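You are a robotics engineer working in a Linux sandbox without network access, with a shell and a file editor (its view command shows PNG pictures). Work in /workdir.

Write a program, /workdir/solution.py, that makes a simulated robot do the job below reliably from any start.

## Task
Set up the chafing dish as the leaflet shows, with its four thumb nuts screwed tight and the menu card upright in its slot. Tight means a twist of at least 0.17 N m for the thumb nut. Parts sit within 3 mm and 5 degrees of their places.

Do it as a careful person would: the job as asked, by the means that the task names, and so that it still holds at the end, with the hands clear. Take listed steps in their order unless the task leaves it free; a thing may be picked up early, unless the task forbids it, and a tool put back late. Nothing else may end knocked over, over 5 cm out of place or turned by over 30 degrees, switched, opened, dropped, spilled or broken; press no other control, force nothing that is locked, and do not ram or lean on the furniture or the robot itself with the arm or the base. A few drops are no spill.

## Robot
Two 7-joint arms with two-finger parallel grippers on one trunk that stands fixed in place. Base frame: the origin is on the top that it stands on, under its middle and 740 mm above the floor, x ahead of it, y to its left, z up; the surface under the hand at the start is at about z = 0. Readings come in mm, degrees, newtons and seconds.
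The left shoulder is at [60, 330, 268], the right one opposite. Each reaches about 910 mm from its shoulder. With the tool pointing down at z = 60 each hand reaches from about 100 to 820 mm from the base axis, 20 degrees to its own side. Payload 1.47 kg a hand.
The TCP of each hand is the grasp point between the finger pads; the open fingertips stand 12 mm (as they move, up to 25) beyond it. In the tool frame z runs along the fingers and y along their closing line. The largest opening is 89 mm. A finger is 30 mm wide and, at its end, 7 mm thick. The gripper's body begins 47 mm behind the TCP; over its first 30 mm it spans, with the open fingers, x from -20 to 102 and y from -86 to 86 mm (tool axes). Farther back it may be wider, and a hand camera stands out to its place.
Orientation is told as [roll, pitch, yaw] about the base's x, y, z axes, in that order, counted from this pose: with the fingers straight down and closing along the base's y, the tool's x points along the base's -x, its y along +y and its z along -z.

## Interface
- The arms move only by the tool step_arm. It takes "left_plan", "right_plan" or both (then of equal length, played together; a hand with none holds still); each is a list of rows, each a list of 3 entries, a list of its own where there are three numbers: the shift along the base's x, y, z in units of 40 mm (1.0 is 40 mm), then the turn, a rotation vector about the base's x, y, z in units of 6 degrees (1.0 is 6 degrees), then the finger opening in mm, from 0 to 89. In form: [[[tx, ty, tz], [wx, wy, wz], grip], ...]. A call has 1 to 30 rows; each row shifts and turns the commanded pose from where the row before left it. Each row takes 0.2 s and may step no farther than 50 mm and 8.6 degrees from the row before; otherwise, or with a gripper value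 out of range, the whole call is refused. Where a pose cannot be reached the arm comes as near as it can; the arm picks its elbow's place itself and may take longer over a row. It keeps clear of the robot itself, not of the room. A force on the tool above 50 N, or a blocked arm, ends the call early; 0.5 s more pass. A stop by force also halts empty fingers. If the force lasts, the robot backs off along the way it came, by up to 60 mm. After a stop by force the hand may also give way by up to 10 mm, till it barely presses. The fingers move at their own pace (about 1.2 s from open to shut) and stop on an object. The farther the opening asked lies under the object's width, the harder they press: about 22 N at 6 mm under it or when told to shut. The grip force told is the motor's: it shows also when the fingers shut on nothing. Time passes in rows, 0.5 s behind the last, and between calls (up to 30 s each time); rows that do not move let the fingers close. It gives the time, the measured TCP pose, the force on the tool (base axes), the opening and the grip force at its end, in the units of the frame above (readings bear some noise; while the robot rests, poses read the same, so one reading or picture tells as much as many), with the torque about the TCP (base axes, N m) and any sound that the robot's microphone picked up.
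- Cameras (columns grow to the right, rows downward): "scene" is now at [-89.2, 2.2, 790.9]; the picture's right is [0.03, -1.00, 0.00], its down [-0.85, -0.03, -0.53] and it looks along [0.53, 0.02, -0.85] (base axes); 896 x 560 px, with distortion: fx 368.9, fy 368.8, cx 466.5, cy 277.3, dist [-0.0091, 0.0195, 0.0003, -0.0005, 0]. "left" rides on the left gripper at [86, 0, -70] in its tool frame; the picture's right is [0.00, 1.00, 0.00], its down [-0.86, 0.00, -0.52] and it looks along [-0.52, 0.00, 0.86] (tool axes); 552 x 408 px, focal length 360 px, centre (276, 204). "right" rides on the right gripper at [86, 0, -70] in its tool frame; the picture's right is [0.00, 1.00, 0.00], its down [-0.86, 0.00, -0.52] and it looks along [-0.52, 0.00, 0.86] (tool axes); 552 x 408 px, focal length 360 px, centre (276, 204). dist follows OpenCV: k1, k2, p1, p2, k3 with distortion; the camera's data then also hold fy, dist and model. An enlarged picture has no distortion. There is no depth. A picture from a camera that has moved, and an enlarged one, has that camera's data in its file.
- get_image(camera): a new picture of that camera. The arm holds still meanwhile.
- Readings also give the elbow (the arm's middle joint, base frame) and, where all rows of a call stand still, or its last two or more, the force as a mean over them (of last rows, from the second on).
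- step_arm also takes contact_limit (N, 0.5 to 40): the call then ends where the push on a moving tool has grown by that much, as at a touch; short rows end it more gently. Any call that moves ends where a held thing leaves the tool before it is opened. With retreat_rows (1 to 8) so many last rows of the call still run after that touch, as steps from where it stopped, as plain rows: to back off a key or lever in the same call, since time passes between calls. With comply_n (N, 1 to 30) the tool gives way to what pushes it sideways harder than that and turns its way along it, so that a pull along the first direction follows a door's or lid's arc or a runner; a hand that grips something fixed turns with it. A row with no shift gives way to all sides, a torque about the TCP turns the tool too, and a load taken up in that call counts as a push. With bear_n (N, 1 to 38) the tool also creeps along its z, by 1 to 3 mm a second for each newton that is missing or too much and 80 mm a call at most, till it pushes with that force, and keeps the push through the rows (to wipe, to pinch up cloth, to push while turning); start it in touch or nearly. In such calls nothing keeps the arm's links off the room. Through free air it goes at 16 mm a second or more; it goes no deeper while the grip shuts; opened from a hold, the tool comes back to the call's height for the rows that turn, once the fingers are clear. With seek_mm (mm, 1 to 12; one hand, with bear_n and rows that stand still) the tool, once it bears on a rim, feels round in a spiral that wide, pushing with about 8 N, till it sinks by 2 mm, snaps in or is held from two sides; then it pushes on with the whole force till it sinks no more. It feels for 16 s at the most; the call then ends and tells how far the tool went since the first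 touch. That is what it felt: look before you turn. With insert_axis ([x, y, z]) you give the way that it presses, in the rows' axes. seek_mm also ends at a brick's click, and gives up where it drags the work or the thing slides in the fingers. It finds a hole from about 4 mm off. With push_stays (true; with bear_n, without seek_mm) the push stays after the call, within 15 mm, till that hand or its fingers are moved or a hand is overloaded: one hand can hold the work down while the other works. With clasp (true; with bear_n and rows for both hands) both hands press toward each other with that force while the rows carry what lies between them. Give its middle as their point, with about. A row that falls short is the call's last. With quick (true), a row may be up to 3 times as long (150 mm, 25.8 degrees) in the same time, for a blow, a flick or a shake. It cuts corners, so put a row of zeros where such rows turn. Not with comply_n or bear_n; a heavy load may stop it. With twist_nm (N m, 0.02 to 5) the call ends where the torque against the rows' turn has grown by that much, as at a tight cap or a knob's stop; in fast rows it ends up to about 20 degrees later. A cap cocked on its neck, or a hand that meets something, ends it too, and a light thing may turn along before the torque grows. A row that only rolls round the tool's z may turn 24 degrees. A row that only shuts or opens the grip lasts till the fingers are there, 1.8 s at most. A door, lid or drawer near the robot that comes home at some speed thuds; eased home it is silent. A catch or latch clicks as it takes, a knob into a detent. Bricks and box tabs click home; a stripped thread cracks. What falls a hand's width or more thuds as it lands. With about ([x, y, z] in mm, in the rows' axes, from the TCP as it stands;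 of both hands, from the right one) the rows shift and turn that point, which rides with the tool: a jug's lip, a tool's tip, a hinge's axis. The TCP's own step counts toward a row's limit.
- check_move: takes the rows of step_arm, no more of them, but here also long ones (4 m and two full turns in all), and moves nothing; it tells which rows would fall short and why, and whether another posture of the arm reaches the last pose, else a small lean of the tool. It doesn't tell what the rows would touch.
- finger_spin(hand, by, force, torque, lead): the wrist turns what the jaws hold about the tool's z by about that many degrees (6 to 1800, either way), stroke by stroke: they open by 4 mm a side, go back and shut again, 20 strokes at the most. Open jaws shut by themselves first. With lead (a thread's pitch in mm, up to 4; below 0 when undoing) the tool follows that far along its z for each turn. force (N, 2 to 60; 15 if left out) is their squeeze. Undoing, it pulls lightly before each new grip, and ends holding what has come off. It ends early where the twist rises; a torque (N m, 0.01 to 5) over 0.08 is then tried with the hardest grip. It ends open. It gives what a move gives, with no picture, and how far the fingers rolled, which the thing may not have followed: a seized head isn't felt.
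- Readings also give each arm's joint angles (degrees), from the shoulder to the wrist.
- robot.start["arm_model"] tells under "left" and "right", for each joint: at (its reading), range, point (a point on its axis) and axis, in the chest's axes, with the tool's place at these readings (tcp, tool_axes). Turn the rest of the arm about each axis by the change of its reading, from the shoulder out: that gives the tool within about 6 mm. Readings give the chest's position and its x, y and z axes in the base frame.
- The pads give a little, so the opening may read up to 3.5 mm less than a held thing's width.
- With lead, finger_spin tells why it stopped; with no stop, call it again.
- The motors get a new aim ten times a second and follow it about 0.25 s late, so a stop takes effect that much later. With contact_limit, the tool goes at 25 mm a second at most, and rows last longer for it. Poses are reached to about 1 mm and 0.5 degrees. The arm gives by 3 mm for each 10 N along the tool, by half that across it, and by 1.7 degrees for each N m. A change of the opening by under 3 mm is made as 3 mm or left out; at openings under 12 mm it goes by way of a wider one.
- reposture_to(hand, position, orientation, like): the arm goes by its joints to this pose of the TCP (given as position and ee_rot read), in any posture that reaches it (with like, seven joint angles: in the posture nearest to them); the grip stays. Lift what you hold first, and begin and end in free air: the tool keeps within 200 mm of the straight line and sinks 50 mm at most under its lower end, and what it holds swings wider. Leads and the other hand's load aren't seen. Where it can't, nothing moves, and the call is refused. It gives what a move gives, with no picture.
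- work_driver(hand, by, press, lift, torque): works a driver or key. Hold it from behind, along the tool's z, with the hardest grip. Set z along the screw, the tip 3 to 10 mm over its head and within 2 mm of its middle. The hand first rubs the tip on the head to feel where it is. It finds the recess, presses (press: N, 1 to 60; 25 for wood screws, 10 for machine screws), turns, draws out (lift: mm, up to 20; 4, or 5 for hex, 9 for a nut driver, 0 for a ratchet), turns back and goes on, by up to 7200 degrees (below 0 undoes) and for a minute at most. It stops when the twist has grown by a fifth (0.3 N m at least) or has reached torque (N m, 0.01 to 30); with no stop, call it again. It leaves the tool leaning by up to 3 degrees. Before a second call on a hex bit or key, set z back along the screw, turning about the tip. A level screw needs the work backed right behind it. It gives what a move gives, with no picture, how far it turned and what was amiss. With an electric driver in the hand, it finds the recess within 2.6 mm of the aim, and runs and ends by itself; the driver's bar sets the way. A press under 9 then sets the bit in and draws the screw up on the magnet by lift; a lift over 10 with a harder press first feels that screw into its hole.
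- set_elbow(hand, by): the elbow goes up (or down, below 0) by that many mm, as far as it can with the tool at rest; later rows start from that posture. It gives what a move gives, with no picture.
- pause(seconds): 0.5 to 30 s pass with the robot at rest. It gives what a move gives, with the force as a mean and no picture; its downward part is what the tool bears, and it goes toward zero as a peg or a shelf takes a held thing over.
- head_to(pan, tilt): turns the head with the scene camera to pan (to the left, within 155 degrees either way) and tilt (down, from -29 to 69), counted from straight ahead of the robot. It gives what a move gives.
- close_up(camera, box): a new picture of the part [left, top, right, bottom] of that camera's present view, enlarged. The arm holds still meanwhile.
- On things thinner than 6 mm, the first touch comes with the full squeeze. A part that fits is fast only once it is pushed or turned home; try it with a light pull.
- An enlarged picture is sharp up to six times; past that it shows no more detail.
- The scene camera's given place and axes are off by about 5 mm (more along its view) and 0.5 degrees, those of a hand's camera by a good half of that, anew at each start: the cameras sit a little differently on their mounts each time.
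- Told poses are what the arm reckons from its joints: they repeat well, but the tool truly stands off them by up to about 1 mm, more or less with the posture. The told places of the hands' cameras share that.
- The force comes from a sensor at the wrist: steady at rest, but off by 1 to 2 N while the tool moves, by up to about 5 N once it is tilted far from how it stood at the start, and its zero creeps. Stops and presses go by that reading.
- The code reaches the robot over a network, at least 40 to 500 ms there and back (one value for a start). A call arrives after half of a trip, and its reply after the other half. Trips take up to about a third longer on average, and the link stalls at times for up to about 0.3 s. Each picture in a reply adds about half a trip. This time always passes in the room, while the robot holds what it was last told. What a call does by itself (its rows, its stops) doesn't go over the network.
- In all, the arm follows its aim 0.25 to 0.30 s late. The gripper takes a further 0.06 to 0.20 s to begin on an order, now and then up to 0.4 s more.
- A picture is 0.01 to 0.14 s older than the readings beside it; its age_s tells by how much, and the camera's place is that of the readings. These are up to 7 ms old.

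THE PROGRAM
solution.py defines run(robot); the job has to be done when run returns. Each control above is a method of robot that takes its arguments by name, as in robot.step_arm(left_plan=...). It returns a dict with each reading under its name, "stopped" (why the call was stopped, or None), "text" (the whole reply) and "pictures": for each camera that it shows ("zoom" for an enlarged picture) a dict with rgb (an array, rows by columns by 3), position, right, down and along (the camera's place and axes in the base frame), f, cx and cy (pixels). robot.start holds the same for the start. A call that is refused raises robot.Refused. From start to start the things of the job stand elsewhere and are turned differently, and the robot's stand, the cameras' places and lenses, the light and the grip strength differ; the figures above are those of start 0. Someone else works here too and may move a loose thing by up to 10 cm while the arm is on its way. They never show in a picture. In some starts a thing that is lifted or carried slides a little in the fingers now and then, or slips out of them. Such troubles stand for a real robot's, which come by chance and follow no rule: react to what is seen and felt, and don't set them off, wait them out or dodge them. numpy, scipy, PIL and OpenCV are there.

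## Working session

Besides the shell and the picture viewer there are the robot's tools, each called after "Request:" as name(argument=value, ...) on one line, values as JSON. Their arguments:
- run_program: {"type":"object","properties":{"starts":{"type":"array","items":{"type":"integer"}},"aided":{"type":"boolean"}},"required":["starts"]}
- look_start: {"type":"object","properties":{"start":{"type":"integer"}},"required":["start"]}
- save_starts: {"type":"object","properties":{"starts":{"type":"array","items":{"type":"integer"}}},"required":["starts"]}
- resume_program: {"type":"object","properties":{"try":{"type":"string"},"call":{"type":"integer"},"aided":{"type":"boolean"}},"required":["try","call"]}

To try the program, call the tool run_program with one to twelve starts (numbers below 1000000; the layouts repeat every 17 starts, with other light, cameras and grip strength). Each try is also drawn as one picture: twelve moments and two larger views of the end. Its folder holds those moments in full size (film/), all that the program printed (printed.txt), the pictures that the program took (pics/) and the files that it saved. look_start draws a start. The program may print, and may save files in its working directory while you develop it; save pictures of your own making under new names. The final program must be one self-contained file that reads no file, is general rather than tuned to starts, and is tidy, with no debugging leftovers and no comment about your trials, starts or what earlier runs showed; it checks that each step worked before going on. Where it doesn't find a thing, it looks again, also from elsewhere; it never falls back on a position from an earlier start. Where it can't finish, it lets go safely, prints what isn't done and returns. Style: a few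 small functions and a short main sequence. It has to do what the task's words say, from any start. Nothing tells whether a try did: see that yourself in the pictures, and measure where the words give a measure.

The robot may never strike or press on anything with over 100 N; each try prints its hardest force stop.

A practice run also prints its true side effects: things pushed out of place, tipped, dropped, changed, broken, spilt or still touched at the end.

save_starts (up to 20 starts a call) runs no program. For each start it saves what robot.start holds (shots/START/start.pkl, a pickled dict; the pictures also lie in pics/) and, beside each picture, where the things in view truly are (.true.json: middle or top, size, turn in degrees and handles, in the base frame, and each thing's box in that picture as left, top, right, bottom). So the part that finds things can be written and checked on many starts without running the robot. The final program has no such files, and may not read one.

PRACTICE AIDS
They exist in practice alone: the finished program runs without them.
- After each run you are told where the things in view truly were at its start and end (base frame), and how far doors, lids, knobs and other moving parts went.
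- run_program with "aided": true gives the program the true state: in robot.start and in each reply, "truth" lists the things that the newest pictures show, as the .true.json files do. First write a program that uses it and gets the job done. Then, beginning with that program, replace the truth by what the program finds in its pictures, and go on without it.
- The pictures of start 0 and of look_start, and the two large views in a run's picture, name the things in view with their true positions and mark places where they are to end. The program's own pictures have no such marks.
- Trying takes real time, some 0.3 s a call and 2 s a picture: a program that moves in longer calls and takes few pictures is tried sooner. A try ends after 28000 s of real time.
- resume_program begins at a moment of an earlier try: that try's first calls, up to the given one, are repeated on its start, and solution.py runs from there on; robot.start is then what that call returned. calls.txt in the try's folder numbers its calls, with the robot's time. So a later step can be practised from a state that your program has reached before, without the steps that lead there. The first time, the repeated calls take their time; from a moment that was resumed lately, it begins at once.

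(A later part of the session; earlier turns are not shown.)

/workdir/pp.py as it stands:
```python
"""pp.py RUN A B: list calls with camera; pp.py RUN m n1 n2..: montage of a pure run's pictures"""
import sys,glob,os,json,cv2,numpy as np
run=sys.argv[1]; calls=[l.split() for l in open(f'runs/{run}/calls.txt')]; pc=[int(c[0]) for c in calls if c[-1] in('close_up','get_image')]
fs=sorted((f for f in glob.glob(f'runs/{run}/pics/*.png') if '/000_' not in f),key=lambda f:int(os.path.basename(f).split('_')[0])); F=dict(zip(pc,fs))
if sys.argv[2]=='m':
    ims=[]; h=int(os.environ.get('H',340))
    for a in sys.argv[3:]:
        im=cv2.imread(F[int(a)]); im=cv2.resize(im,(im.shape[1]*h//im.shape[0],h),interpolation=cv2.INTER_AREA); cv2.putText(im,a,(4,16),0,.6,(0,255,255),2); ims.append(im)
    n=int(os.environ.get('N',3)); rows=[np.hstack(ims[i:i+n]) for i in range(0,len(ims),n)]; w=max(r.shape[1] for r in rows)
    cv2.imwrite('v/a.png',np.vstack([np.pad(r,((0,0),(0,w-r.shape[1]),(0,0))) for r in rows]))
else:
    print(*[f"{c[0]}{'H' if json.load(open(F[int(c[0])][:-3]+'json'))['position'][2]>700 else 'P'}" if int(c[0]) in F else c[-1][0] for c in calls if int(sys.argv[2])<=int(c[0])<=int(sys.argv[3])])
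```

Request:
run_program(starts=[282,283,284,285,286,287,288,289,290,291,292,293])

```text
start 282: the program ran to its end; ended at 1649 s after 697 calls; force stops 0; side effects: none; picture: runs/054_start282/film.png
truly, at the start (base frame, mm): burner tray middle [573.0, -90.0, 17.0], turned 135.0 degrees; square leg middle [788.0, -50.0, 66.0], turned 142.0 degrees; square leg middle [749.0, -19.0, 66.0], turned 142.0 degrees; square leg middle [710.0, 12.0, 66.0], turned 142.0 degrees; square leg middle [671.0, 43.0, 66.0], turned 142.0 degrees; fuel can middle [432.0, 260.0, 21.0], turned 133.0 degrees; fuel can middle [358.0, 349.0, 21.0], turned 140.0 degrees; pan frame middle [903.0, -290.0, 6.0], turned 136.0 degrees; water pan middle [723.0, -409.0, 35.0], turned 135.0 degrees; food dish middle [298.0, -7.0, 32.0], turned -129.0 degrees; dish lid middle [406.0, 105.0, 16.0], turned -143.0 degrees; food dish middle [151.0, 120.0, 32.0], turned -151.0 degrees; dish lid middle [285.0, 237.0, 16.0], turned -141.0 degrees; menu card middle [596.0, 102.0, 33.0], turned 142.0 degrees; thumb nut middle [529.0, 200.0, 10.0], turned 146.0 degrees; thumb nut middle [487.0, 226.0, 10.0], turned 138.0 degrees
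truly, at the end (base frame, mm): burner tray middle [546.0, -118.0, 17.0], turned 135.0 degrees; square leg middle [399.0, -70.0, 73.0], turned 43.0 degrees; square leg middle [485.0, 14.0, 73.0], turned -138.0 degrees; square leg middle [592.0, -265.0, 73.0], turned 133.0 degrees; square leg middle [677.0, -181.0, 73.0], turned 133.0 degrees; fuel can middle [500.0, -87.0, 33.0], turned 133.0 degrees; fuel can middle [578.0, -164.0, 33.0], turned 155.0 degrees; pan frame middle [539.0, -125.0, 118.0], turned 135.0 degrees; water pan middle [539.0, -125.0, 116.0], turned 135.0 degrees; food dish middle [577.0, -163.0, 117.0], turned -45.0 degrees; dish lid middle [578.0, -163.0, 157.0], turned 135.0 degrees; food dish middle [502.0, -87.0, 117.0], turned -44.0 degrees; dish lid middle [502.0, -86.0, 157.0], turned 135.0 degrees; menu card middle [611.0, -54.0, 40.0], turned 135.0 degrees; thumb nut middle [485.0, 14.0, 134.0], turned 137.0 degrees; thumb nut middle [399.0, -70.0, 134.0], turned 133.0 degrees

start 283: the program ran to its end; ended at 1967 s after 897 calls; force stops 0; side effects: none; picture: runs/054_start283/film.png
truly, at the start (base frame, mm): burner tray middle [539.0, -98.0, 17.0], turned 134.0 degrees; square leg middle [747.0, -74.0, 66.0], turned 133.0 degrees; square leg middle [713.0, -37.0, 66.0], turned 133.0 degrees; square leg middle [679.0, 0.0, 66.0], turned 133.0 degrees; square leg middle [645.0, 37.0, 66.0], turned 133.0 degrees; fuel can middle [398.0, 247.0, 21.0], turned 144.0 degrees; fuel can middle [365.0, 353.0, 21.0], turned 134.0 degrees; pan frame middle [887.0, -310.0, 6.0], turned 131.0 degrees; water pan middle [716.0, -428.0, 35.0], turned 134.0 degrees; food dish middle [269.0, -7.0, 32.0], turned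 -131.0 degrees; dish lid middle [374.0, 101.0, 16.0], turned -146.0 degrees; food dish middle [131.0, 132.0, 32.0], turned -151.0 degrees; dish lid middle [248.0, 208.0, 16.0], turned -135.0 degrees; menu card middle [581.0, 107.0, 33.0], turned 133.0 degrees; thumb nut middle [529.0, 198.0, 10.0], turned 143.0 degrees; thumb nut middle [480.0, 239.0, 10.0], turned 127.0 degrees
truly, at the end (base frame, mm): burner tray middle [539.0, -98.0, 17.0], turned 134.0 degrees; square leg middle [393.0, -48.0, 73.0], turned 132.0 degrees; square leg middle [582.0, -246.0, 73.0], turned 131.0 degrees; square leg middle [480.0, 35.0, 73.0], turned 131.0 degrees; square leg middle [669.0, -163.0, 73.0], turned 132.0 degrees; fuel can middle [569.0, -146.0, 33.0], turned 142.0 degrees; fuel can middle [493.0, -66.0, 33.0], turned 128.0 degrees; pan frame middle [531.0, -105.0, 118.0], turned 134.0 degrees; water pan middle [532.0, -104.0, 116.0], turned 134.0 degrees; food dish middle [569.0, -142.0, 117.0], turned 135.0 degrees; dish lid middle [568.0, -143.0, 157.0], turned 134.0 degrees; food dish middle [494.0, -67.0, 117.0], turned -46.0 degrees; dish lid middle [495.0, -68.0, 157.0], turned 134.0 degrees; menu card middle [585.0, 139.0, 15.0], turned -117.0 degrees; thumb nut middle [480.0, 35.0, 134.0], turned 133.0 degrees; thumb nut middle [393.0, -48.0, 134.0], turned 121.0 degrees
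Trying again: the fuel can is not where it should be
Trying again: the menu card has slipped
Trying again: the menu card can't be found
Trying again: the menu card can't be found
Trying again: the menu card can't be found
Trying again: the menu card can't be found
Trying again: the menu card can't be found
Trying again: the menu card can't be found
Giving up: the menu card doesn't get into its place
Not in place: menu card

start 284: the program ran to its end; ended at 1673 s after 685 calls; force stops 0; side effects: none; picture: runs/054_start284/film.png
truly, at the start (base frame, mm): burner tray middle [530.0, -110.0, 17.0], turned 144.0 degrees; square leg middle [770.0, -49.0, 66.0], turned 136.0 degrees; square leg middle [735.0, -14.0, 66.0], turned 136.0 degrees; square leg middle [699.0, 21.0, 66.0], turned 136.0 degrees; square leg middle [663.0, 56.0, 66.0], turned 136.0 degrees; fuel can middle [432.0, 276.0, 21.0], turned 147.0 degrees; fuel can middle [347.0, 340.0, 21.0], turned 142.0 degrees; pan frame middle [894.0, -260.0, 6.0], turned 133.0 degrees; water pan middle [696.0, -395.0, 35.0], turned 130.0 degrees; food dish middle [272.0, 6.0, 32.0], turned -122.0 degrees; dish lid middle [396.0, 126.0, 16.0], turned -135.0 degrees; food dish middle [173.0, 154.0, 32.0], turned -130.0 degrees; dish lid middle [267.0, 251.0, 16.0], turned -133.0 degrees; menu card middle [595.0, 122.0, 33.0], turned 136.0 degrees; thumb nut middle [538.0, 188.0, 10.0], turned 155.0 degrees; thumb nut middle [484.0, 213.0, 10.0], turned 130.0 degrees
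truly, at the end (base frame, mm): burner tray middle [530.0, -110.0, 17.0], turned 144.0 degrees; square leg middle [378.0, -87.0, 73.0], turned 52.0 degrees; square leg middle [670.0, -152.0, 73.0], turned 142.0 degrees; square leg middle [448.0, 10.0, 73.0], turned 142.0 degrees; square leg middle [599.0, -249.0, 73.0], turned 142.0 degrees; fuel can middle [569.0, -152.0, 33.0], turned 156.0 degrees; fuel can middle [479.0, -87.0, 33.0], turned 136.0 degrees; pan frame middle [523.0, -119.0, 118.0], turned 144.0 degrees; water pan middle [523.0, -119.0, 116.0], turned 144.0 degrees; food dish middle [566.0, -149.0, 117.0], turned 145.0 degrees; dish lid middle [567.0, -149.0, 157.0], turned 144.0 degrees; food dish middle [480.0, -88.0, 117.0], turned 144.0 degrees; dish lid middle [482.0, -87.0, 157.0], turned 144.0 degrees; menu card middle [584.0, -37.0, 40.0], turned 144.0 degrees; thumb nut middle [448.0, 10.0, 134.0], turned 134.0 degrees; thumb nut middle [378.0, -87.0, 134.0], turned 112.0 degrees
Trying again: the fuel can is not where it should be

start 285: the program ran to its end; ended at 1897 s after 725 calls; force stops 0; side effects: none; picture: runs/054_start285/film.png
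truly, at the start (base frame, mm): burner tray middle [551.0, 93.0, 17.0], turned 84.0 degrees; square leg middle [711.0, -41.0, 66.0], turned 89.0 degrees; square leg middle [713.0, 9.0, 66.0], turned 89.0 degrees; square leg middle [714.0, 59.0, 66.0], turned 89.0 degrees; square leg middle [715.0, 109.0, 66.0], turned 89.0 degrees; fuel can middle [733.0, 432.0, 21.0], turned 87.0 degrees; fuel can middle [728.0, 564.0, 21.0], turned 87.0 degrees; pan frame middle [675.0, -245.0, 6.0], turned 90.0 degrees; water pan middle [467.0, -260.0, 35.0], turned 93.0 degrees; food dish middle [458.0, 351.0, 32.0], turned -175.0 degrees; dish lid middle [597.0, 359.0, 16.0], turned -171.0 degrees; food dish middle [353.0, 524.0, 32.0], turned 157.0 degrees; dish lid middle [605.0, 551.0, 16.0], turned -166.0 degrees; menu card middle [718.0, 204.0, 33.0], turned 89.0 degrees; thumb nut middle [756.0, 310.0, 10.0], turned 96.0 degrees; thumb nut middle [769.0, 371.0, 10.0], turned 101.0 degrees
truly, at the end (base frame, mm): burner tray middle [513.0, 96.0, 17.0], turned 84.0 degrees; square leg middle [457.0, 240.0, 73.0], turned 82.0 degrees; square leg middle [427.0, -32.0, 73.0], turned 82.0 degrees; square leg middle [547.0, -45.0, 73.0], turned 82.0 degrees; square leg middle [576.0, 227.0, 73.0], turned 82.0 degrees; fuel can middle [507.0, 152.0, 33.0], turned 82.0 degrees; fuel can middle [496.0, 42.0, 33.0], turned 81.0 degrees; pan frame middle [502.0, 97.0, 118.0], turned 84.0 degrees; water pan middle [503.0, 97.0, 116.0], turned 85.0 degrees; food dish middle [495.0, 44.0, 117.0], turned 84.0 degrees; dish lid middle [497.0, 44.0, 157.0], turned -96.0 degrees; food dish middle [507.0, 149.0, 117.0], turned 84.0 degrees; dish lid middle [509.0, 149.0, 157.0],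 turned -96.0 degrees; menu card middle [603.0, 86.0, 40.0], turned 84.0 degrees; thumb nut middle [457.0, 240.0, 134.0], turned 83.0 degrees; thumb nut middle [427.0, -32.0, 134.0], turned 86.0 degrees
Trying again: the food dish is not where it should be

start 286: the program ran to its end; ended at 1776 s after 738 calls; force stops 0; side effects: none; picture: runs/054_start286/film.png
truly, at the start (base frame, mm): burner tray middle [537.0, -117.0, 17.0], turned 131.0 degrees; square leg middle [742.0, -69.0, 66.0], turned 128.0 degrees; square leg middle [711.0, -30.0, 66.0], turned 128.0 degrees; square leg middle [680.0, 10.0, 66.0], turned 128.0 degrees; square leg middle [650.0, 49.0, 66.0], turned 128.0 degrees; fuel can middle [422.0, 282.0, 21.0], turned 137.0 degrees; fuel can middle [344.0, 365.0, 21.0], turned 129.0 degrees; pan frame middle [900.0, -285.0, 6.0], turned 135.0 degrees; water pan middle [709.0, -410.0, 35.0], turned 142.0 degrees; food dish middle [317.0, 17.0, 32.0], turned -137.0 degrees; dish lid middle [385.0, 97.0, 16.0], turned -135.0 degrees; food dish middle [177.0, 133.0, 32.0], turned -130.0 degrees; dish lid middle [282.0, 240.0, 16.0], turned -126.0 degrees; menu card middle [591.0, 124.0, 33.0], turned 128.0 degrees; thumb nut middle [523.0, 189.0, 10.0], turned 137.0 degrees; thumb nut middle [505.0, 233.0, 10.0], turned 131.0 degrees
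truly, at the end (base frame, mm): burner tray middle [537.0, -117.0, 17.0], turned 131.0 degrees; square leg middle [393.0, -60.0, 73.0], turned 129.0 degrees; square leg middle [484.0, 19.0, 72.0], turned 130.0 degrees; square leg middle [573.0, -268.0, 72.0], turned 39.0 degrees; square leg middle [664.0, -189.0, 73.0], turned 129.0 degrees; fuel can middle [564.0, -165.0, 33.0], turned 132.0 degrees; fuel can middle [493.0, -82.0, 33.0], turned 122.0 degrees; pan frame middle [529.0, -123.0, 118.0], turned 131.0 degrees; water pan middle [528.0, -124.0, 116.0], turned 131.0 degrees; food dish middle [493.0, -83.0, 117.0], turned -49.0 degrees; dish lid middle [495.0, -83.0, 157.0], turned -49.0 degrees; food dish middle [562.0, -164.0, 117.0], turned -49.0 degrees; dish lid middle [564.0, -163.0, 157.0], turned -49.0 degrees; menu card middle [605.0, -57.0, 40.0], turned 131.0 degrees; thumb nut middle [484.0, 19.0, 134.0], turned -58.0 degrees; thumb nut middle [393.0, -60.0, 134.0], turned 122.0 degrees
Trying again: the fuel can is not where it should be
Trying again: the pan frame is not where it should be

start 287: the program ran to its end; ended at 203 s after 101 calls; force stops 0; side effects: none; picture: runs/054_start287/film.png
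truly, at the start (base frame, mm): burner tray middle [545.0, -101.0, 17.0], turned 133.0 degrees; square leg middle [782.0, -59.0, 66.0], turned 144.0 degrees; square leg middle [742.0, -30.0, 66.0], turned 144.0 degrees; square leg middle [701.0, -1.0, 66.0], turned 144.0 degrees; fuel can middle [427.0, 259.0, 21.0], turned 123.0 degrees; fuel can middle [362.0, 341.0, 21.0], turned 120.0 degrees; pan frame middle [872.0, -249.0, 6.0], turned 136.0 degrees; water pan middle [717.0, -405.0, 35.0], turned 127.0 degrees; food dish middle [294.0, 28.0, 32.0], turned -140.0 degrees; dish lid middle [386.0, 123.0, 16.0], turned -143.0 degrees; food dish middle [131.0, 147.0, 32.0], turned -111.0 degrees; dish lid middle [251.0, 241.0, 16.0], turned -143.0 degrees; menu card middle [585.0, 86.0, 32.0], turned 144.0 degrees; thumb nut middle [558.0, 186.0, 10.0], turned 126.0 degrees; thumb nut middle [498.0, 200.0, 10.0], turned 141.0 degrees; thumb nut middle [507.0, 134.0, 10.0], turned 103.0 degrees
truly, at the end (base frame, mm): burner tray middle [545.0, -101.0, 17.0], turned 133.0 degrees; square leg middle [782.0, -59.0, 66.0], turned 144.0 degrees; square leg middle [742.0, -30.0, 66.0], turned 144.0 degrees; square leg middle [701.0, -1.0, 66.0], turned 144.0 degrees; fuel can middle [427.0, 259.0, 21.0], turned 123.0 degrees; fuel can middle [362.0, 341.0, 21.0], turned 120.0 degrees; pan frame middle [872.0, -249.0, 6.0], turned 136.0 degrees; water pan middle [717.0, -405.0, 35.0], turned 127.0 degrees; food dish middle [294.0, 28.0, 32.0], turned -140.0 degrees; dish lid middle [386.0, 123.0, 16.0], turned -143.0 degrees; food dish middle [131.0, 147.0, 32.0], turned -111.0 degrees; dish lid middle [251.0, 241.0, 16.0], turned -143.0 degrees; menu card middle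 [585.0, 86.0, 32.0], turned 144.0 degrees; thumb nut middle [558.0, 186.0, 10.0], turned 126.0 degrees; thumb nut middle [498.0, 200.0, 10.0], turned 141.0 degrees; thumb nut middle [507.0, 134.0, 10.0], turned 103.0 degrees
Giving up: the cameras can't be calibrated on the burner tray
Not in place: fuel can, leg, pan frame, thumb nut, water pan, food dish, dish lid, menu card

start 288: the program ran to its end; ended at 1709 s after 780 calls; force stops 0; side effects: none; picture: runs/054_start288/film.png
truly, at the start (base frame, mm): burner tray middle [549.0, -81.0, 17.0], turned 140.0 degrees; square leg middle [789.0, -56.0, 66.0], turned 137.0 degrees; square leg middle [753.0, -22.0, 66.0], turned 137.0 degrees; square leg middle [716.0, 13.0, 66.0], turned 137.0 degrees; square leg middle [679.0, 47.0, 66.0], turned 137.0 degrees; fuel can middle [434.0, 281.0, 21.0], turned 145.0 degrees; fuel can middle [319.0, 341.0, 21.0], turned 140.0 degrees; pan frame middle [903.0, -270.0, 6.0], turned 133.0 degrees; water pan middle [710.0, -404.0, 35.0], turned 133.0 degrees; food dish middle [298.0, 32.0, 32.0], turned -131.0 degrees; dish lid middle [388.0, 115.0, 16.0], turned -135.0 degrees; food dish middle [122.0, 143.0, 32.0], turned -116.0 degrees; dish lid middle [237.0, 267.0, 16.0], turned -145.0 degrees; menu card middle [610.0, 111.0, 33.0], turned 137.0 degrees; thumb nut middle [533.0, 192.0, 10.0], turned 161.0 degrees; thumb nut middle [488.0, 219.0, 10.0], turned 156.0 degrees
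truly, at the end (base frame, mm): burner tray middle [549.0, -81.0, 17.0], turned 140.0 degrees; square leg middle [399.0, -47.0, 73.0], turned 48.0 degrees; square leg middle [476.0, 45.0, 73.0], turned -132.0 degrees; square leg middle [685.0, -133.0, 73.0], turned 138.0 degrees; square leg middle [607.0, -224.0, 73.0], turned 138.0 degrees; fuel can middle [584.0, -126.0, 33.0], turned 149.0 degrees; fuel can middle [501.0, -54.0, 33.0], turned 145.0 degrees; pan frame middle [543.0, -90.0, 118.0], turned 140.0 degrees; water pan middle [542.0, -89.0, 116.0], turned 140.0 degrees; food dish middle [584.0, -122.0, 117.0], turned 140.0 degrees; dish lid middle [582.0, -123.0, 157.0], turned 140.0 degrees; food dish middle [502.0, -55.0, 117.0], turned 140.0 degrees; dish lid middle [501.0, -55.0, 157.0], turned 140.0 degrees; menu card middle [607.0, -12.0, 40.0], turned 140.0 degrees; thumb nut middle [476.0, 45.0, 134.0], turned 157.0 degrees; thumb nut middle [399.0, -47.0, 134.0], turned 124.0 degrees
Trying again: the thumb nut has slipped
Trying again: the water pan has prised the fingers apart and needs a new grip

start 289: the program ran to its end; ended at 1712 s after 691 calls; force stops 0; side effects: none; picture: runs/054_start289/film.png
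truly, at the start (base frame, mm): burner tray middle [525.0, -119.0, 17.0], turned 138.0 degrees; square leg middle [771.0, -76.0, 66.0], turned 144.0 degrees; square leg middle [731.0, -46.0, 66.0], turned 144.0 degrees; square leg middle [690.0, -17.0, 66.0], turned 144.0 degrees; square leg middle [650.0, 12.0, 66.0], turned 144.0 degrees; fuel can middle [405.0, 251.0, 21.0], turned 129.0 degrees; fuel can middle [367.0, 343.0, 21.0], turned 127.0 degrees; pan frame middle [891.0, -307.0, 6.0], turned 139.0 degrees; water pan middle [684.0, -392.0, 35.0], turned 133.0 degrees; food dish middle [288.0, 21.0, 32.0], turned -149.0 degrees; dish lid middle [384.0, 120.0, 16.0], turned -129.0 degrees; food dish middle [148.0, 149.0, 32.0], turned -139.0 degrees; dish lid middle [268.0, 235.0, 16.0], turned -139.0 degrees; menu card middle [573.0, 68.0, 33.0], turned 144.0 degrees; thumb nut middle [526.0, 179.0, 10.0], turned 131.0 degrees; thumb nut middle [485.0, 224.0, 10.0], turned 153.0 degrees
truly, at the end (base frame, mm): burner tray middle [525.0, -119.0, 17.0], turned 138.0 degrees; square leg middle [376.0, -80.0, 73.0], turned 47.0 degrees; square leg middle [660.0, -174.0, 73.0], turned 136.0 degrees; square leg middle [456.0, 9.0, 73.0], turned 136.0 degrees; square leg middle [580.0, -263.0, 73.0], turned 136.0 degrees; fuel can middle [559.0, -164.0, 33.0], turned 133.0 degrees; fuel can middle [477.0, -91.0, 33.0], turned 130.0 degrees; pan frame middle [519.0, -127.0, 118.0], turned 138.0 degrees; water pan middle [520.0, -126.0, 116.0], turned 138.0 degrees; food dish middle [556.0, -162.0, 117.0], turned 138.0 degrees; dish lid middle [479.0, -92.0, 157.0], turned -41.0 degrees; food dish middle [479.0, -91.0, 117.0], turned -42.0 degrees; dish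 lid middle [558.0, -163.0, 157.0], turned 138.0 degrees; menu card middle [585.0, -51.0, 40.0], turned 138.0 degrees; thumb nut middle [456.0, 9.0, 134.0], turned 122.0 degrees; thumb nut middle [376.0, -80.0, 134.0], turned 150.0 degrees

start 290: the program ran to its end; ended at 1630 s after 668 calls; force stops 0; side effects: none; picture: runs/054_start290/film.png
truly, at the start (base frame, mm): burner tray middle [567.0, 108.0, 17.0], turned 88.0 degrees; square leg middle [734.0, -37.0, 66.0], turned 95.0 degrees; square leg middle [730.0, 13.0, 66.0], turned 95.0 degrees; square leg middle [726.0, 63.0, 66.0], turned 95.0 degrees; square leg middle [722.0, 113.0, 66.0], turned 95.0 degrees; fuel can middle [759.0, 442.0, 21.0], turned 99.0 degrees; fuel can middle [720.0, 532.0, 21.0], turned 84.0 degrees; pan frame middle [691.0, -251.0, 6.0], turned 90.0 degrees; water pan middle [480.0, -203.0, 35.0], turned 89.0 degrees; food dish middle [474.0, 360.0, 32.0], turned -167.0 degrees; dish lid middle [606.0, 357.0, 16.0], turned -180.0 degrees; food dish middle [416.0, 528.0, 32.0], turned -175.0 degrees; dish lid middle [587.0, 540.0, 16.0], turned -169.0 degrees; menu card middle [714.0, 207.0, 33.0], turned 95.0 degrees; thumb nut middle [762.0, 309.0, 10.0], turned 80.0 degrees; thumb nut middle [687.0, 419.0, 10.0], turned 79.0 degrees
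truly, at the end (base frame, mm): burner tray middle [507.0, 102.0, 17.0], turned 88.0 degrees; square leg middle [432.0, -33.0, 73.0], turned 86.0 degrees; square leg middle [440.0, 241.0, 73.0], turned 177.0 degrees; square leg middle [552.0, -36.0, 73.0], turned 86.0 degrees; square leg middle [560.0, 238.0, 73.0], turned 87.0 degrees; fuel can middle [495.0, 48.0, 33.0], turned 98.0 degrees; fuel can middle [497.0, 157.0, 33.0], turned 83.0 degrees; pan frame middle [497.0, 104.0, 118.0], turned 88.0 degrees; water pan middle [497.0, 103.0, 116.0], turned 88.0 degrees; food dish middle [495.0, 50.0, 117.0], turned -92.0 degrees; dish lid middle [498.0, 156.0, 157.0], turned 88.0 degrees; food dish middle [498.0, 156.0, 117.0], turned 88.0 degrees; dish lid middle [497.0, 49.0, 157.0], turned -93.0 degrees; menu card middle [598.0, 99.0, 40.0], turned 88.0 degrees; thumb nut middle [440.0, 241.0, 134.0], turned 75.0 degrees; thumb nut middle [560.0, 238.0, 134.0], turned 71.0 degrees
Trying again: the burner tray is not where it should be

start 291: the program ran to its end; ended at 1658 s after 763 calls; force stops 0; side effects: none; picture: runs/054_start291/film.png
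truly, at the start (base frame, mm): burner tray middle [522.0, -91.0, 17.0], turned 134.0 degrees; square leg middle [757.0, -60.0, 66.0], turned 140.0 degrees; square leg middle [718.0, -28.0, 66.0], turned 141.0 degrees; square leg middle [707.0, 5.0, 62.0], turned 141.0 degrees; square leg middle [657.0, 22.0, 63.0], turned 141.0 degrees; fuel can middle [434.0, 264.0, 21.0], turned 153.0 degrees; fuel can middle [378.0, 324.0, 21.0], turned 136.0 degrees; pan frame middle [909.0, -268.0, 6.0], turned 134.0 degrees; water pan middle [695.0, -391.0, 35.0], turned 143.0 degrees; food dish middle [282.0, 28.0, 32.0], turned -136.0 degrees; dish lid middle [371.0, 109.0, 16.0], turned -140.0 degrees; food dish middle [146.0, 154.0, 32.0], turned -145.0 degrees; dish lid middle [263.0, 255.0, 16.0], turned -125.0 degrees; menu card middle [568.0, 99.0, 32.0], turned 141.0 degrees; thumb nut middle [527.0, 177.0, 10.0], turned 139.0 degrees; thumb nut middle [487.0, 220.0, 10.0], turned 125.0 degrees
truly, at the end (base frame, mm): burner tray middle [494.0, -117.0, 17.0], turned 135.0 degrees; square leg middle [348.0, -69.0, 73.0], turned -138.0 degrees; square leg middle [433.0, 15.0, 73.0], turned 132.0 degrees; square leg middle [540.0, -265.0, 73.0], turned 132.0 degrees; square leg middle [625.0, -181.0, 73.0], turned 133.0 degrees; fuel can middle [524.0, -164.0, 33.0], turned 153.0 degrees; fuel can middle [447.0, -86.0, 33.0], turned 135.0 degrees; pan frame middle [487.0, -126.0, 118.0], turned 135.0 degrees; water pan middle [487.0, -126.0, 116.0], turned 135.0 degrees; food dish middle [523.0, -163.0, 117.0], turned 135.0 degrees; dish lid middle [524.0, -163.0, 157.0], turned 135.0 degrees; food dish middle [450.0, -87.0, 117.0], turned -45.0 degrees; dish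 lid middle [451.0, -87.0, 157.0], turned -45.0 degrees; menu card middle [559.0, -53.0, 40.0], turned 135.0 degrees; thumb nut middle [433.0, 15.0, 134.0], turned 130.0 degrees; thumb nut middle [348.0, -69.0, 134.0], turned 116.0 degrees
Trying again: the leg is not where it should be
Trying again: the pan frame has slipped

start 292: the program ran to its end; ended at 1884 s after 836 calls; force stops 0; side effects: none; picture: runs/054_start292/film.png
truly, at the start (base frame, mm): burner tray middle [524.0, -118.0, 17.0], turned 132.0 degrees; square leg middle [739.0, -83.0, 66.0], turned 141.0 degrees; square leg middle [701.0, -52.0, 66.0], turned 141.0 degrees; square leg middle [662.0, -20.0, 66.0], turned 141.0 degrees; square leg middle [623.0, 11.0, 66.0], turned 141.0 degrees; fuel can middle [443.0, 268.0, 21.0], turned 149.0 degrees; fuel can middle [330.0, 352.0, 21.0], turned 117.0 degrees; pan frame middle [858.0, -268.0, 6.0], turned 139.0 degrees; water pan middle [692.0, -432.0, 35.0], turned 134.0 degrees; food dish middle [269.0, -11.0, 32.0], turned -120.0 degrees; dish lid middle [375.0, 93.0, 16.0], turned -138.0 degrees; food dish middle [144.0, 151.0, 32.0], turned -154.0 degrees; dish lid middle [272.0, 240.0, 16.0], turned -137.0 degrees; menu card middle [549.0, 71.0, 33.0], turned 141.0 degrees; thumb nut middle [551.0, 193.0, 10.0], turned 144.0 degrees; thumb nut middle [511.0, 217.0, 10.0], turned 124.0 degrees
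truly, at the end (base frame, mm): burner tray middle [495.0, -144.0, 17.0], turned 132.0 degrees; square leg middle [350.0, -90.0, 73.0], turned 40.0 degrees; square leg middle [623.0, -212.0, 73.0], turned 130.0 degrees; square leg middle [534.0, -293.0, 73.0], turned 130.0 degrees; square leg middle [439.0, -10.0, 73.0], turned 130.0 degrees; fuel can middle [524.0, -192.0, 33.0], turned 146.0 degrees; fuel can middle [450.0, -111.0, 33.0], turned 114.0 degrees; pan frame middle [486.0, -151.0, 118.0], turned 132.0 degrees; water pan middle [487.0, -151.0, 116.0], turned 132.0 degrees; food dish middle [523.0, -191.0, 117.0], turned -48.0 degrees; dish lid middle [524.0, -190.0, 157.0], turned 132.0 degrees; food dish middle [451.0, -112.0, 117.0], turned 132.0 degrees; dish lid middle [453.0, -110.0, 157.0], turned 133.0 degrees; menu card middle [561.0, -82.0, 40.0], turned 132.0 degrees; thumb nut middle [439.0, -10.0, 134.0], turned 132.0 degrees; thumb nut middle [350.0, -90.0, 134.0], turned 111.0 degrees
Trying again: the pan frame has slipped
Trying again: the pan frame has slipped

start 293: the program ran to its end; ended at 1944 s after 735 calls; force stops 0; side effects: none; picture: runs/054_start293/film.png
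truly, at the start (base frame, mm): burner tray middle [556.0, -86.0, 17.0], turned 139.0 degrees; square leg middle [755.0, -72.0, 66.0], turned 135.0 degrees; square leg middle [720.0, -36.0, 66.0], turned 135.0 degrees; square leg middle [685.0, -1.0, 66.0], turned 135.0 degrees; square leg middle [650.0, 35.0, 66.0], turned 135.0 degrees; fuel can middle [424.0, 253.0, 21.0], turned 137.0 degrees; fuel can middle [337.0, 365.0, 21.0], turned 148.0 degrees; pan frame middle [880.0, -277.0, 6.0], turned 135.0 degrees; water pan middle [709.0, -426.0, 35.0], turned 141.0 degrees; food dish middle [285.0, 22.0, 32.0], turned -144.0 degrees; dish lid middle [386.0, 113.0, 16.0], turned -130.0 degrees; food dish middle [117.0, 115.0, 32.0], turned -96.0 degrees; dish lid middle [248.0, 247.0, 16.0], turned -131.0 degrees; menu card middle [583.0, 102.0, 33.0], turned 135.0 degrees; thumb nut middle [544.0, 198.0, 10.0], turned 143.0 degrees; thumb nut middle [486.0, 217.0, 10.0], turned 132.0 degrees
truly, at the end (base frame, mm): burner tray middle [530.0, -114.0, 17.0], turned 139.0 degrees; square leg middle [380.0, -79.0, 73.0], turned 48.0 degrees; square leg middle [667.0, -166.0, 73.0], turned 138.0 degrees; square leg middle [458.0, 12.0, 73.0], turned 138.0 degrees; square leg middle [588.0, -257.0, 73.0], turned 137.0 degrees; fuel can middle [565.0, -159.0, 33.0], turned 141.0 degrees; fuel can middle [482.0, -88.0, 33.0], turned 152.0 degrees; pan frame middle [524.0, -124.0, 118.0], turned 139.0 degrees; water pan middle [524.0, -123.0, 116.0], turned 139.0 degrees; food dish middle [563.0, -156.0, 117.0], turned 140.0 degrees; dish lid middle [565.0, -157.0, 157.0], turned 140.0 degrees; food dish middle [483.0, -88.0, 117.0], turned 140.0 degrees; dish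 lid middle [484.0, -89.0, 157.0], turned 140.0 degrees; menu card middle [589.0, -45.0, 40.0], turned 139.0 degrees; thumb nut middle [458.0, 12.0, 134.0], turned 140.0 degrees; thumb nut middle [380.0, -79.0, 134.0], turned 110.0 degrees
```

```bash
cd /workdir && cmp solution.py solution_054.py && cat > ends.py <<'E'
"""ends.py FILE: errors of the end state; a line: start, tray x y yaw, 4 legs, frame, pan, 2 dishes, 2 lids, card"""
import sys,numpy as np
print('      frame pan dish dish lid lid card | pan-frame dish-pan x2 lid-dish x2')
for l in open(sys.argv[1]):
    v=np.array(l.split(),float); k,t,p=int(v[0]),v[1:4],v[4:].reshape(-1,2)@[1,1j]
    z=(p[:4]-p[:4].mean())/np.exp(1j*np.radians(t[2])); g=137*np.sign(z.real)+60j*np.sign(z.imag)
    r=np.exp(1j*(np.radians(t[2])+np.angle((z*g.conj()).sum()))); o=(p[:4].sum()+t[0]+1j*t[1]+11j*r)/5
    e=(p[4:]-o)/r; e[2:4]=sorted(e[2:4],key=np.real); e[4:6]=sorted(e[4:6],key=np.real); e-=np.array([0,0,-53,53,-53,53,-102j])[:len(e)]
    print(k,' ',*[f'{abs(x):4.1f}' for x in e],'|',*[f'{abs(e[a]-e[b]):4.1f}' for a,b in((1,0),(2,1),(3,1),(4,2),(5,3))],*(['|',*[f'{x:.1f}' for x in e[:6]]] if len(sys.argv)>2 else []))
E
cat > e054.txt <<'E'
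282 546 -118 135 399 -70 485 14 592 -265 677 -181 539 -125 539 -125 577 -163 502 -87 578 -163 502 -86 611 -54
283 539 -98 134 393 -48 582 -246 480 35 669 -163 531 -105 532 -104 569 -142 494 -67 568 -143 495 -68
284 530 -110 144 378 -87 670 -152 448 10 599 -249 523 -119 523 -119 566 -149 480 -88 567 -149 482 -87 584 -37
285 513 96 84 457 240 427 -32 547 -45 576 227 502 97 503 97 495 44 507 149 497 44 509 149 603 86
286 537 -117 131 393 -60 484 19 573 -268 664 -189 529 -123 528 -124 493 -83 562 -164 495 -83 564 -163 605 -57
288 549 -81 140 399 -47 476 45 685 -133 607 -224 543 -90 542 -89 584 -122 502 -55 582 -123 501 -55 607 -12
289 525 -119 138 376 -80 660 -174 456 9 580 -263 519 -127 520 -126 556 -162 479 -91 479 -92 558 -163 585 -51
290 507 102 88 432 -33 440 241 552 -36 560 238 497 104 497 103 495 50 498 156 498 156 497 49 598 99
291 494 -117 135 348 -69 433 15 540 -265 625 -181 487 -126 487 -126 523 -163 450 -87 524 -163 451 -87 559 -53
292 495 -144 132 350 -90 623 -212 534 -293 439 -10 486 -151 487 -151 523 -191 451 -112 524 -190 453 -110 561 -82
293 530 -114 139 380 -79 667 -166 458 12 588 -257 524 -124 524 -123 563 -156 483 -88 565 -157 484 -89 589 -45
E
python ends.py e054.txt v; python pp.py 054_start283 735 897; export OMP_NUM_THREADS=1; cat rp2.py | head -20
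```

```text
      frame pan dish dish lid lid card | pan-frame dish-pan x2 lid-dish x2
282    0.9  0.9  1.6  1.3  2.6  2.1  0.2 |  0.0  0.8  0.3  1.0  1.0 | -0.2-0.9j -0.2-0.9j -0.9-1.3j -0.1-1.3j -1.6-2.0j 0.6-2.0j
283    0.5  1.8  2.3  0.5  0.9  1.0 |  1.4  0.5  1.9  1.4  1.4 | 0.4-0.4j 0.4-1.8j 0.4-2.3j 0.4+0.2j 0.3-0.9j -1.0+0.1j
284    0.8  0.8  1.7  0.9  1.7  1.6  0.1 |  0.0  1.3  0.3  1.0  2.2 | 0.8+0.1j 0.8+0.1j 1.4-1.0j 0.8+0.4j 0.6-1.6j -0.2-1.5j
285    0.5  1.3  1.3  1.2  1.2  1.9  0.5 |  1.0  2.3  1.9  2.0  2.0 | -0.4-0.2j -0.3-1.2j -0.9+1.0j -1.2+0.4j -0.6-1.0j -1.0-1.6j
286    1.5  0.7  1.3  1.6  1.7  1.8  0.9 |  1.4  0.7  1.0  2.2  2.0 | 0.8-1.3j 0.7+0.1j 1.2+0.6j 1.6-0.3j 0.6-1.6j 0.3-1.8j
288    1.3  0.7  2.7  0.7  1.0  0.5  0.9 |  1.4  2.1  0.5  2.2  1.0 | -1.1-0.5j 0.3-0.7j -0.1-2.7j -0.2-0.6j 0.8-0.7j 0.5+0.0j
289    1.1  2.3  1.4  0.8  0.8  0.6  1.1 |  1.4  3.5  1.6  2.2  1.0 | -0.8-0.7j -0.8-2.2j 1.3+0.6j 0.0-0.8j -0.8+0.0j -0.6-0.1j
290    1.8  1.1  0.7  0.7  2.6  0.7  0.6 |  1.0  0.5  0.5  2.2  0.0 | 1.6-1.0j 0.6-1.0j 0.5-0.5j 0.6-0.5j -0.4-2.5j 0.6-0.5j
291    1.2  1.2  0.6  0.7  0.5  1.7  0.6 |  0.0  1.4  1.2  1.0  1.0 | -1.2+0.3j -1.2+0.3j 0.2+0.5j -0.4-0.6j -0.5-0.2j -1.1-1.3j
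292    0.6  0.5  0.9  0.1  1.9  2.9  1.3 |  1.0  0.8  0.4  1.4  2.8 | 0.6+0.2j -0.1-0.5j -0.9-0.3j -0.0-0.1j -0.8-1.7j 0.1-2.9j
293    1.7  1.0  1.0  0.1  1.6  1.5  0.5 |  1.0  1.9  0.9  2.2  1.4 | -1.6+0.6j -1.0-0.1j 0.9-0.4j -0.1-0.1j -1.2-0.9j -1.5+0.0j
r s 737H 738H r 740P r 742P r r 745P r s 748H r r 751P r 753P r r 756P r s 759H r 761P r 763P r r 766P r s 769H r r 772P r 774P r r 777P r s 780H 781H r 783P r 785P r r 788P r s 791H r r 794P r 796P r r 799P r s 802H r 804P r 806P r r 809P r s 812H r r 815P r 817P r r 820P r s 823H 824H r 826P r 828P r r 831P r s 834H r r 837P r 839P r r 842P r s 845H r 847P r 849P r r 852P r s 855H r r 858P r 860P r r 863P r s 866H 867H r 869P r 871P r r 874P r s 877H r r 880P r 882P r r 885P r s 888H r 890P r 892P r r 895P r s
import rp,dev,sys,prog as P
dev.log=lambda *a:None
_c=P.complete
def complete(cell,kinds):
    if kinds==[P.TRAY]:
        kit=dict(P.KIT); P.lacking.__defaults__=({P.TRAY:1},)
        try: _c(cell,kinds)
        finally: P.lacking.__defaults__=(kit,)
P.complete=complete
import builtins; rp.print=lambda *a:None
for run in sys.argv[1:]:
    try:
        cell=rp.ready(run,True); print(run,dev.N[0],dev.fmt(cell.tray.pose),flush=True)
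    except Exception as e: print(run,'EXC',repr(e))
```

```bash
cd /workdir && sed -n '/^def could_lie/,/^def review/p' src/f_finding.py; sed -n '/^def likeness/,$p' src/c_vision.py
```

```text
def could_lie(cell, part, known):
    """Whether the part would rest on something at its pose, and isn't a known thing, the brass slot or mere print."""
    room = Room(FURNITURE[:1] + cell.solids(but=[known]))
    if part.kind is NUT and (abs(apply(inv(cell.tray.pose @ SLOT), part.middle)) < [46, 9, 40]).all():
        return False
    return (room.clearance(np.array([frame[:3, 3] for frame, _ in part.solids] + [part.middle])) > 0
            and room.clearance(points_in(part.solids)) < 8
            and not any(covers(other, part.middle) for other in cell.parts if other.kind in EASELS)
            and all(norm(other.middle - part.middle) > 10 for other in cell.of(part.kind) if other is not known))


def likeliest(cell, part, starts, pictures):
    """The merit and the pose of the best of the fits that begin at these poses; None if none is good."""
    kind, solids, found = part.kind, cell.solids(but=[part]), []
    for start in [Part(kind, T) for T in starts]:
        result = fit([start], pictures, ANY_WAY, pose(*start.middle), solids, 3 + kind.span / 40)
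        seen = start.moved(result.move)
        tinted = any(picture.tint(seen) > kind.tint for picture in pictures)
        if tinted and is_sure(kind, result, 0.95) and could_lie(cell, seen, part):
            marks = np.mean([grain(picture, seen, solids) for picture in pictures]) if kind is NUT else 0
            found.append((result.quality + 0.035 * marks + 0.08 * (lean(seen.pose) < 6), seen.pose))
    return max(found, key=itemgetter(0), default=None)


def make_out(cell, part, point):
    """How surely and just how a part that the head sees near the point lies there; None if it is not there."""
    kind, solids = part.kind, cell.solids(but=[part])
    head = cell.look(point + oblong(1, 1, 0) * (1.6 * kind.span + 60))
    views = hand_views(cell, point, 210 + 0.6 * kind.span, point + circle(kind.span + 70, 0))
    best = likeliest(cell, part, search_anyhow(kind, [head] + views, point), views) if views else None
    if best and kind.topples > 90:
        best = likeliest(cell, part, [best[1] @ twin for twin in [EYE] + kind.twins] + tumbled(kind, best[1]), views)
    if best and kind is CAN and sum(lettering(picture, Part(CAN, best[1]), solids) for picture in [head] + views) < 0:
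        return best[0], best[1] @ CAN_UPENDED
    return best


def perches(cell, part, picture, pixel):
    """Where a part that shows at the pixel may lie: at the lowest point in view, or high up on something."""
    solids, line = cell.solids(but=[part]), picture.sightline(pixel, np.arange(10, 180, 5))
    room, line = Room(solids), line[~blocked(line, picture.pose[:3, 3], picture.fingers + solids)]
    high = [point for point in line[12:] if part.kind.size < 100 and room.clearance(point[None] - [0, 0, 20]) < 12]
    return [point for point in list(line[:1]) + high[-1:] if within(WORK_AREA, point)]


def changed_places(cell, part, picture):
    """The points, nearest to the part's last place first, at which the head sees something new of about its size."""
    changed = differences(cell.before, picture) & (picture.channels[YELLOW] > part.kind.tint)
    count, labels = cv2.connectedComponents(cv2.morphologyEx(changed.astype("u1"), cv2.MORPH_CLOSE, np.ones((13, 13))))
    points = []
    for pixels in [np.argwhere(labels == label)[:, ::-1] for label in range(1, count)]:
        extent = np.ptp(pixels, axis=0) / (part.kind.span * picture.scale(part.middle))
        if len(pixels) > 30 and norm(extent) > 0.25:
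            for piece in np.array_split(pixels[pixels[:, extent.argmax()].argsort()], min(3, int(norm(extent) + 0.8))):
                points += perches(cell, part, picture, (piece.min(0) + piece.max(0)) / 2)
    return sorted(points, key=lambda point: norm(point[:2] - part.middle[:2]))


def at_rest(cell, part, T):
    """A seen pose made exact: level if it stands on the table, with its x down if it is slim and has toppled."""
    kind = part.kind
    if kind is NUT:
        room = Room(FURNITURE[:1] + cell.solids(but=[part]))
        foot = apply(T, [[0, 0, 10]]) - [0, 0, 10 + 2.3 * norm(T[:2, 2])]
        T = shifted(T, z=next((z for z in np.arange(4, -7, -0.5) if not room.clearance(foot + [0, 0, z])), 0))
    if lean(T) < 4 and abs(T[2, 3]) < 4:
        return levelled(T)
    if lean(T) > 30 and kind.topples > 90:
        toppled = pose(*T[:3, 3], heading(T[:3, 2]), lean(T))
        return nearest_like(kind, T, toppled) if kind.period and lean(T) < 70 else toppled
    return T


def track_down(cell, part, picture):
    """The pose of a part that lies anyhow, looked for where the head's picture suggests; None if it isn't found."""
    kind, tried = part.kind, []
    flat = [] if kind in (LEG, CARD) else detect(cell, [Part(kind, EYE)], picture, WORK_AREA, but=[part])
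    points = [Part(kind, T).middle for T in flat[:1]] + changed_places(cell, part, picture)[:5]
    points.insert(len(points) if part.lost and not part.base else 0, part.middle)
    while points and len(tried) < 8:
        point = points.pop(0)
        if all(norm(point - other) > kind.span / 5 for other in tried):
            tried.append(point)
            if seen := make_out(cell, part, point):
                if seen[0] > 0.62:
                    return at_rest(cell, part, seen[1])
                points.append(Part(kind, seen[1]).middle)
    return None


def find(cell, part, picture):
    """Finds a part that has fallen or been moved, with the help of the head's picture; tells whether it was found."""
    kind = part.kind
    if kind.holds and (T := track_down(cell, part, picture)) is not None:
        move_all([other for other in cell.parts if other is part or other.base is part], T @ inv(part.pose))
        part.base, part.lost = None, False
        return True
    point = np.r_[part.pose[:2, 3], 0]
    return kind.size > 100 and not part.base and (
        relocate(cell, part, [cell.look(area_corners(around(point, 130 + kind.size / 3)))])
        or relocate(cell, part, hand_views(cell, point, 380)))


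def in_plain_view(cell, part, picture):
    """Whether other things hide but little of the part in the picture."""
    return len(picture.edges([part], cell.solids(but=[part]))[1]) > 0.7 * len(picture.edges([part])[1])


def looks_moved(cell, part, picture, changed):
    """Whether the picture has changed where the part was in plain view, and a closer look doesn't show it there."""
    pixels = picture.edges([part], cell.solids(but=[part]))[1]
    pixels = pixels[picture.inside(pixels)].astype(int)
    hidden = len(pixels) < 12 or part.base and not in_plain_view(cell, part, picture)
    if hidden or changed[pixels[:, 1], pixels[:, 0]].mean() < 0.25:
        return False
    if part.base:
        seen = fit([part], [cell.look(part.corners)], NEAR, solids=cell.solids(but=[part]))
        return not is_sure(part.kind, seen, 0.75)
    return not refit(cell, cell.group(part), [cell.look(part.corners)], reach=12)


def review(cell):
def likeness(picture, maps, parts, shifts):
    """How well the picture's edges suit the parts, for each of the shifts."""
    points, _, normals, signs, channels = [a[::1 + len(a) // 80] for a in picture.edges(parts)]
    way = np.round(np.arctan2(normals[:, 1], normals[:, 0]) * 8 / np.pi + 8 * (signs < 0)).astype(int) % 16
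    seen, moves = apply(inv(picture.pose), points).astype("f"), (shifts @ picture.pose[:3, :3]).astype("f")
    x, y, z = seen.T[:, None] + moves.T[..., None]
    u, v = [(a / z.clip(1) * picture.f + int(centre)).clip(0, int(size) - 1).astype(int)
            for a, centre, size in zip((x, y), picture.centre, picture.size)]
    return maps[32 * channels + 16 * (abs(signs) < 1) + way, v, u].sum(1) / (len(points) + 3)


def search(parts, picture, area, count, ignored=()):
    """The likeliest places for a group of parts, given at the origin, within area = (x0, x1, y0, y1)."""
    kind = parts[0].kind
    step = np.clip(kind.size / 25, 2, 10)
    middle = np.array([np.mean(area[:2]), np.mean(area[2:]), 0])
    maps = picture.direction_maps(np.clip(0.6 * step * picture.scale(middle), 1, 9), ignored)
    period = kind.period if lean(parts[0].pose) < 1 else 360
    tile = np.arange(-15, 16) * step
    shifts = np.array(list(product(tile, tile, [0])))
    found, best = [], []
    for x, y in product(*[np.arange(low + tile[-1], high + tile[-1], 31 * step) for low, high in (area[:2], area[2:])]):
        if picture.inside(picture.project(apply(pose(x, y), tile[-1] * oblong(2, 2, 0))), -60).any():
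            for yaw in np.arange(0, period or 1, np.degrees(2 * step / kind.size)):
                score = likeness(picture, maps, [part.moved(pose(x, y, 0, yaw)) for part in parts], shifts)
                found += [(score[i], x + shifts[i, 0], y + shifts[i, 1], yaw) for i in np.argsort(score)[:-40:-1]]
    for _, x, y, yaw in sorted(found, reverse=True)[:3000]:
        if len(best) < count and all(np.hypot(x - a, y - b) > step + 10 or 4 < abs(yaw - c) < period - 4
                                     for a, b, c in best):
            best.append((x, y, yaw))
    return [pose(x, y, 0, yaw) @ twin for x, y, yaw in best for twin in [EYE] + kind.twins]


def attitudes(kind):
    """Turns that cover the ways in which a fallen part may lie."""
    step = np.clip(1500 / kind.span, 8, 20)
    for tilt in np.linspace(0, kind.topples, round(kind.topples / step) + 1):
        spins = kind.period if kind.topples < 90 or not tilt else 0
        for towards in np.linspace(0, 360, int(360 * np.sin(np.radians(tilt)) / step) + 1, endpoint=False):
            for spin in np.arange(0, spins or 1, step):
                yield pose(yaw=towards, pitch=tilt) @ pose(yaw=spin)


def search_anyhow(kind, pictures, point, count=16):
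    """The likeliest poses of a part that lies anyhow on the first picture's line of sight to the point."""
    first, step, centred = pictures[0], max(2.2, kind.span / 30), pose(*-kind.box[0])
    along = first.sightline(first.project(point), np.arange(5, 190, 0.8 * step)) - point
    across = step * np.array(list(product(range(-10, 11), repeat=2))) @ first.pose[:3, :2].T
    maps = [picture.direction_maps(np.clip(0.8 * step * picture.scale(point), 1, 12)) for picture in pictures]
    parts = [Part(kind, pose(*point) @ turn @ centred) for turn in attitudes(kind)]
    rough = [(likeness(first, maps[0], [part], across), part) for part in parts]
    found, best = [], []
    for score, part in sorted(rough, key=lambda pair: -pair[0].max())[:1200]:
        shifts = (across[np.argsort(score)[-10:], None] + along).reshape(-1, 3)
        score = sum(likeness(picture, one, [part], shifts) for picture, one in zip(pictures, maps))
        score *= part.corners[:, 2].min() + shifts[:, 2] > -1.5 * step
        found.append((score.max(), shifted(part.pose, *shifts[score.argmax()])))
    for _, T in sorted(found, key=lambda pair: -pair[0])[:20 * count]:
        corners = Part(kind, T).corners
        if len(best) < count and all(abs(corners - Part(kind, other).corners).max() > 2.5 * step for other in best):
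            best.append(T)
    return [T @ twin for T in best for twin in [EYE] + kind.twins]


def tumbled(kind, T):
    """Poses of a small part that has its middle as at T, but lies in other ways."""
    middle, ahead = Part(kind, T).middle, heading(T[:3, 2])
    ways = product((0, 45, 90, 140, 180), range(0, 360, 30)) if kind is NUT else product(range(0, 121, 15), [0])
    return [pose(*middle, ahead + yaw, tilt) @ pose(*-kind.box[0]) @ twin
            for tilt, yaw in ways if tilt % 180 or not yaw for twin in [EYE] + kind.twins]


def grain(picture, nut, solids):
    """How well lines in the picture run as the nut's grooves and the rim of its hole would."""
    points, view = apply(nut.pose, KNURL[:, :3]), picture.pose[:3, 3] - nut.middle
    across = np.cross(KNURL[:, 3:6] @ nut.pose[:3, :3].T, view)
    across /= norm(across, axis=1)[:, None] + 1e-9
    ripple, wrong = [abs([1, -2, 1] @ np.log([picture.values(GREY, points + k * step) + 15 for k in (-1, 0, 1)]))
                     for step in (across, np.cross(across, view / norm(view)))]
    return ((ripple - wrong) / (ripple + wrong + 0.2) - 0.05) @ picture.faces(points, points - nut.middle, 0.6, solids)


def lettering(picture, can, solids):
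    """How much paler the can's label is along its bold line than where that would be if the can were upended."""
    ring = np.vstack([circle(29.4, z) for z in range(23, 28)])
    bold, plain = apply(can.pose, ring), apply(can.pose, ring * [1, 1, -1] + CAN_UPENDED[:3, 3])
    shown = picture.faces(bold, (bold + plain) / 2 - can.middle, 0.25, solids)
    shown &= picture.faces(plain, (bold + plain) / 2 - can.middle, 0.25, solids)
    return (picture.values(YELLOW, bold) - picture.values(YELLOW, plain)) @ shown


def differences(before, after):
    """Where two pictures from the same place differ."""
    grey = np.log((after.channels[GREY] + 20) / (before.channels[GREY] + 20))
    change = abs(grey - np.median(grey)) + 2 * abs(after.channels[YELLOW] - before.channels[YELLOW])
    return cv2.GaussianBlur(change, (0, 0), 1.5) > 0.2
```

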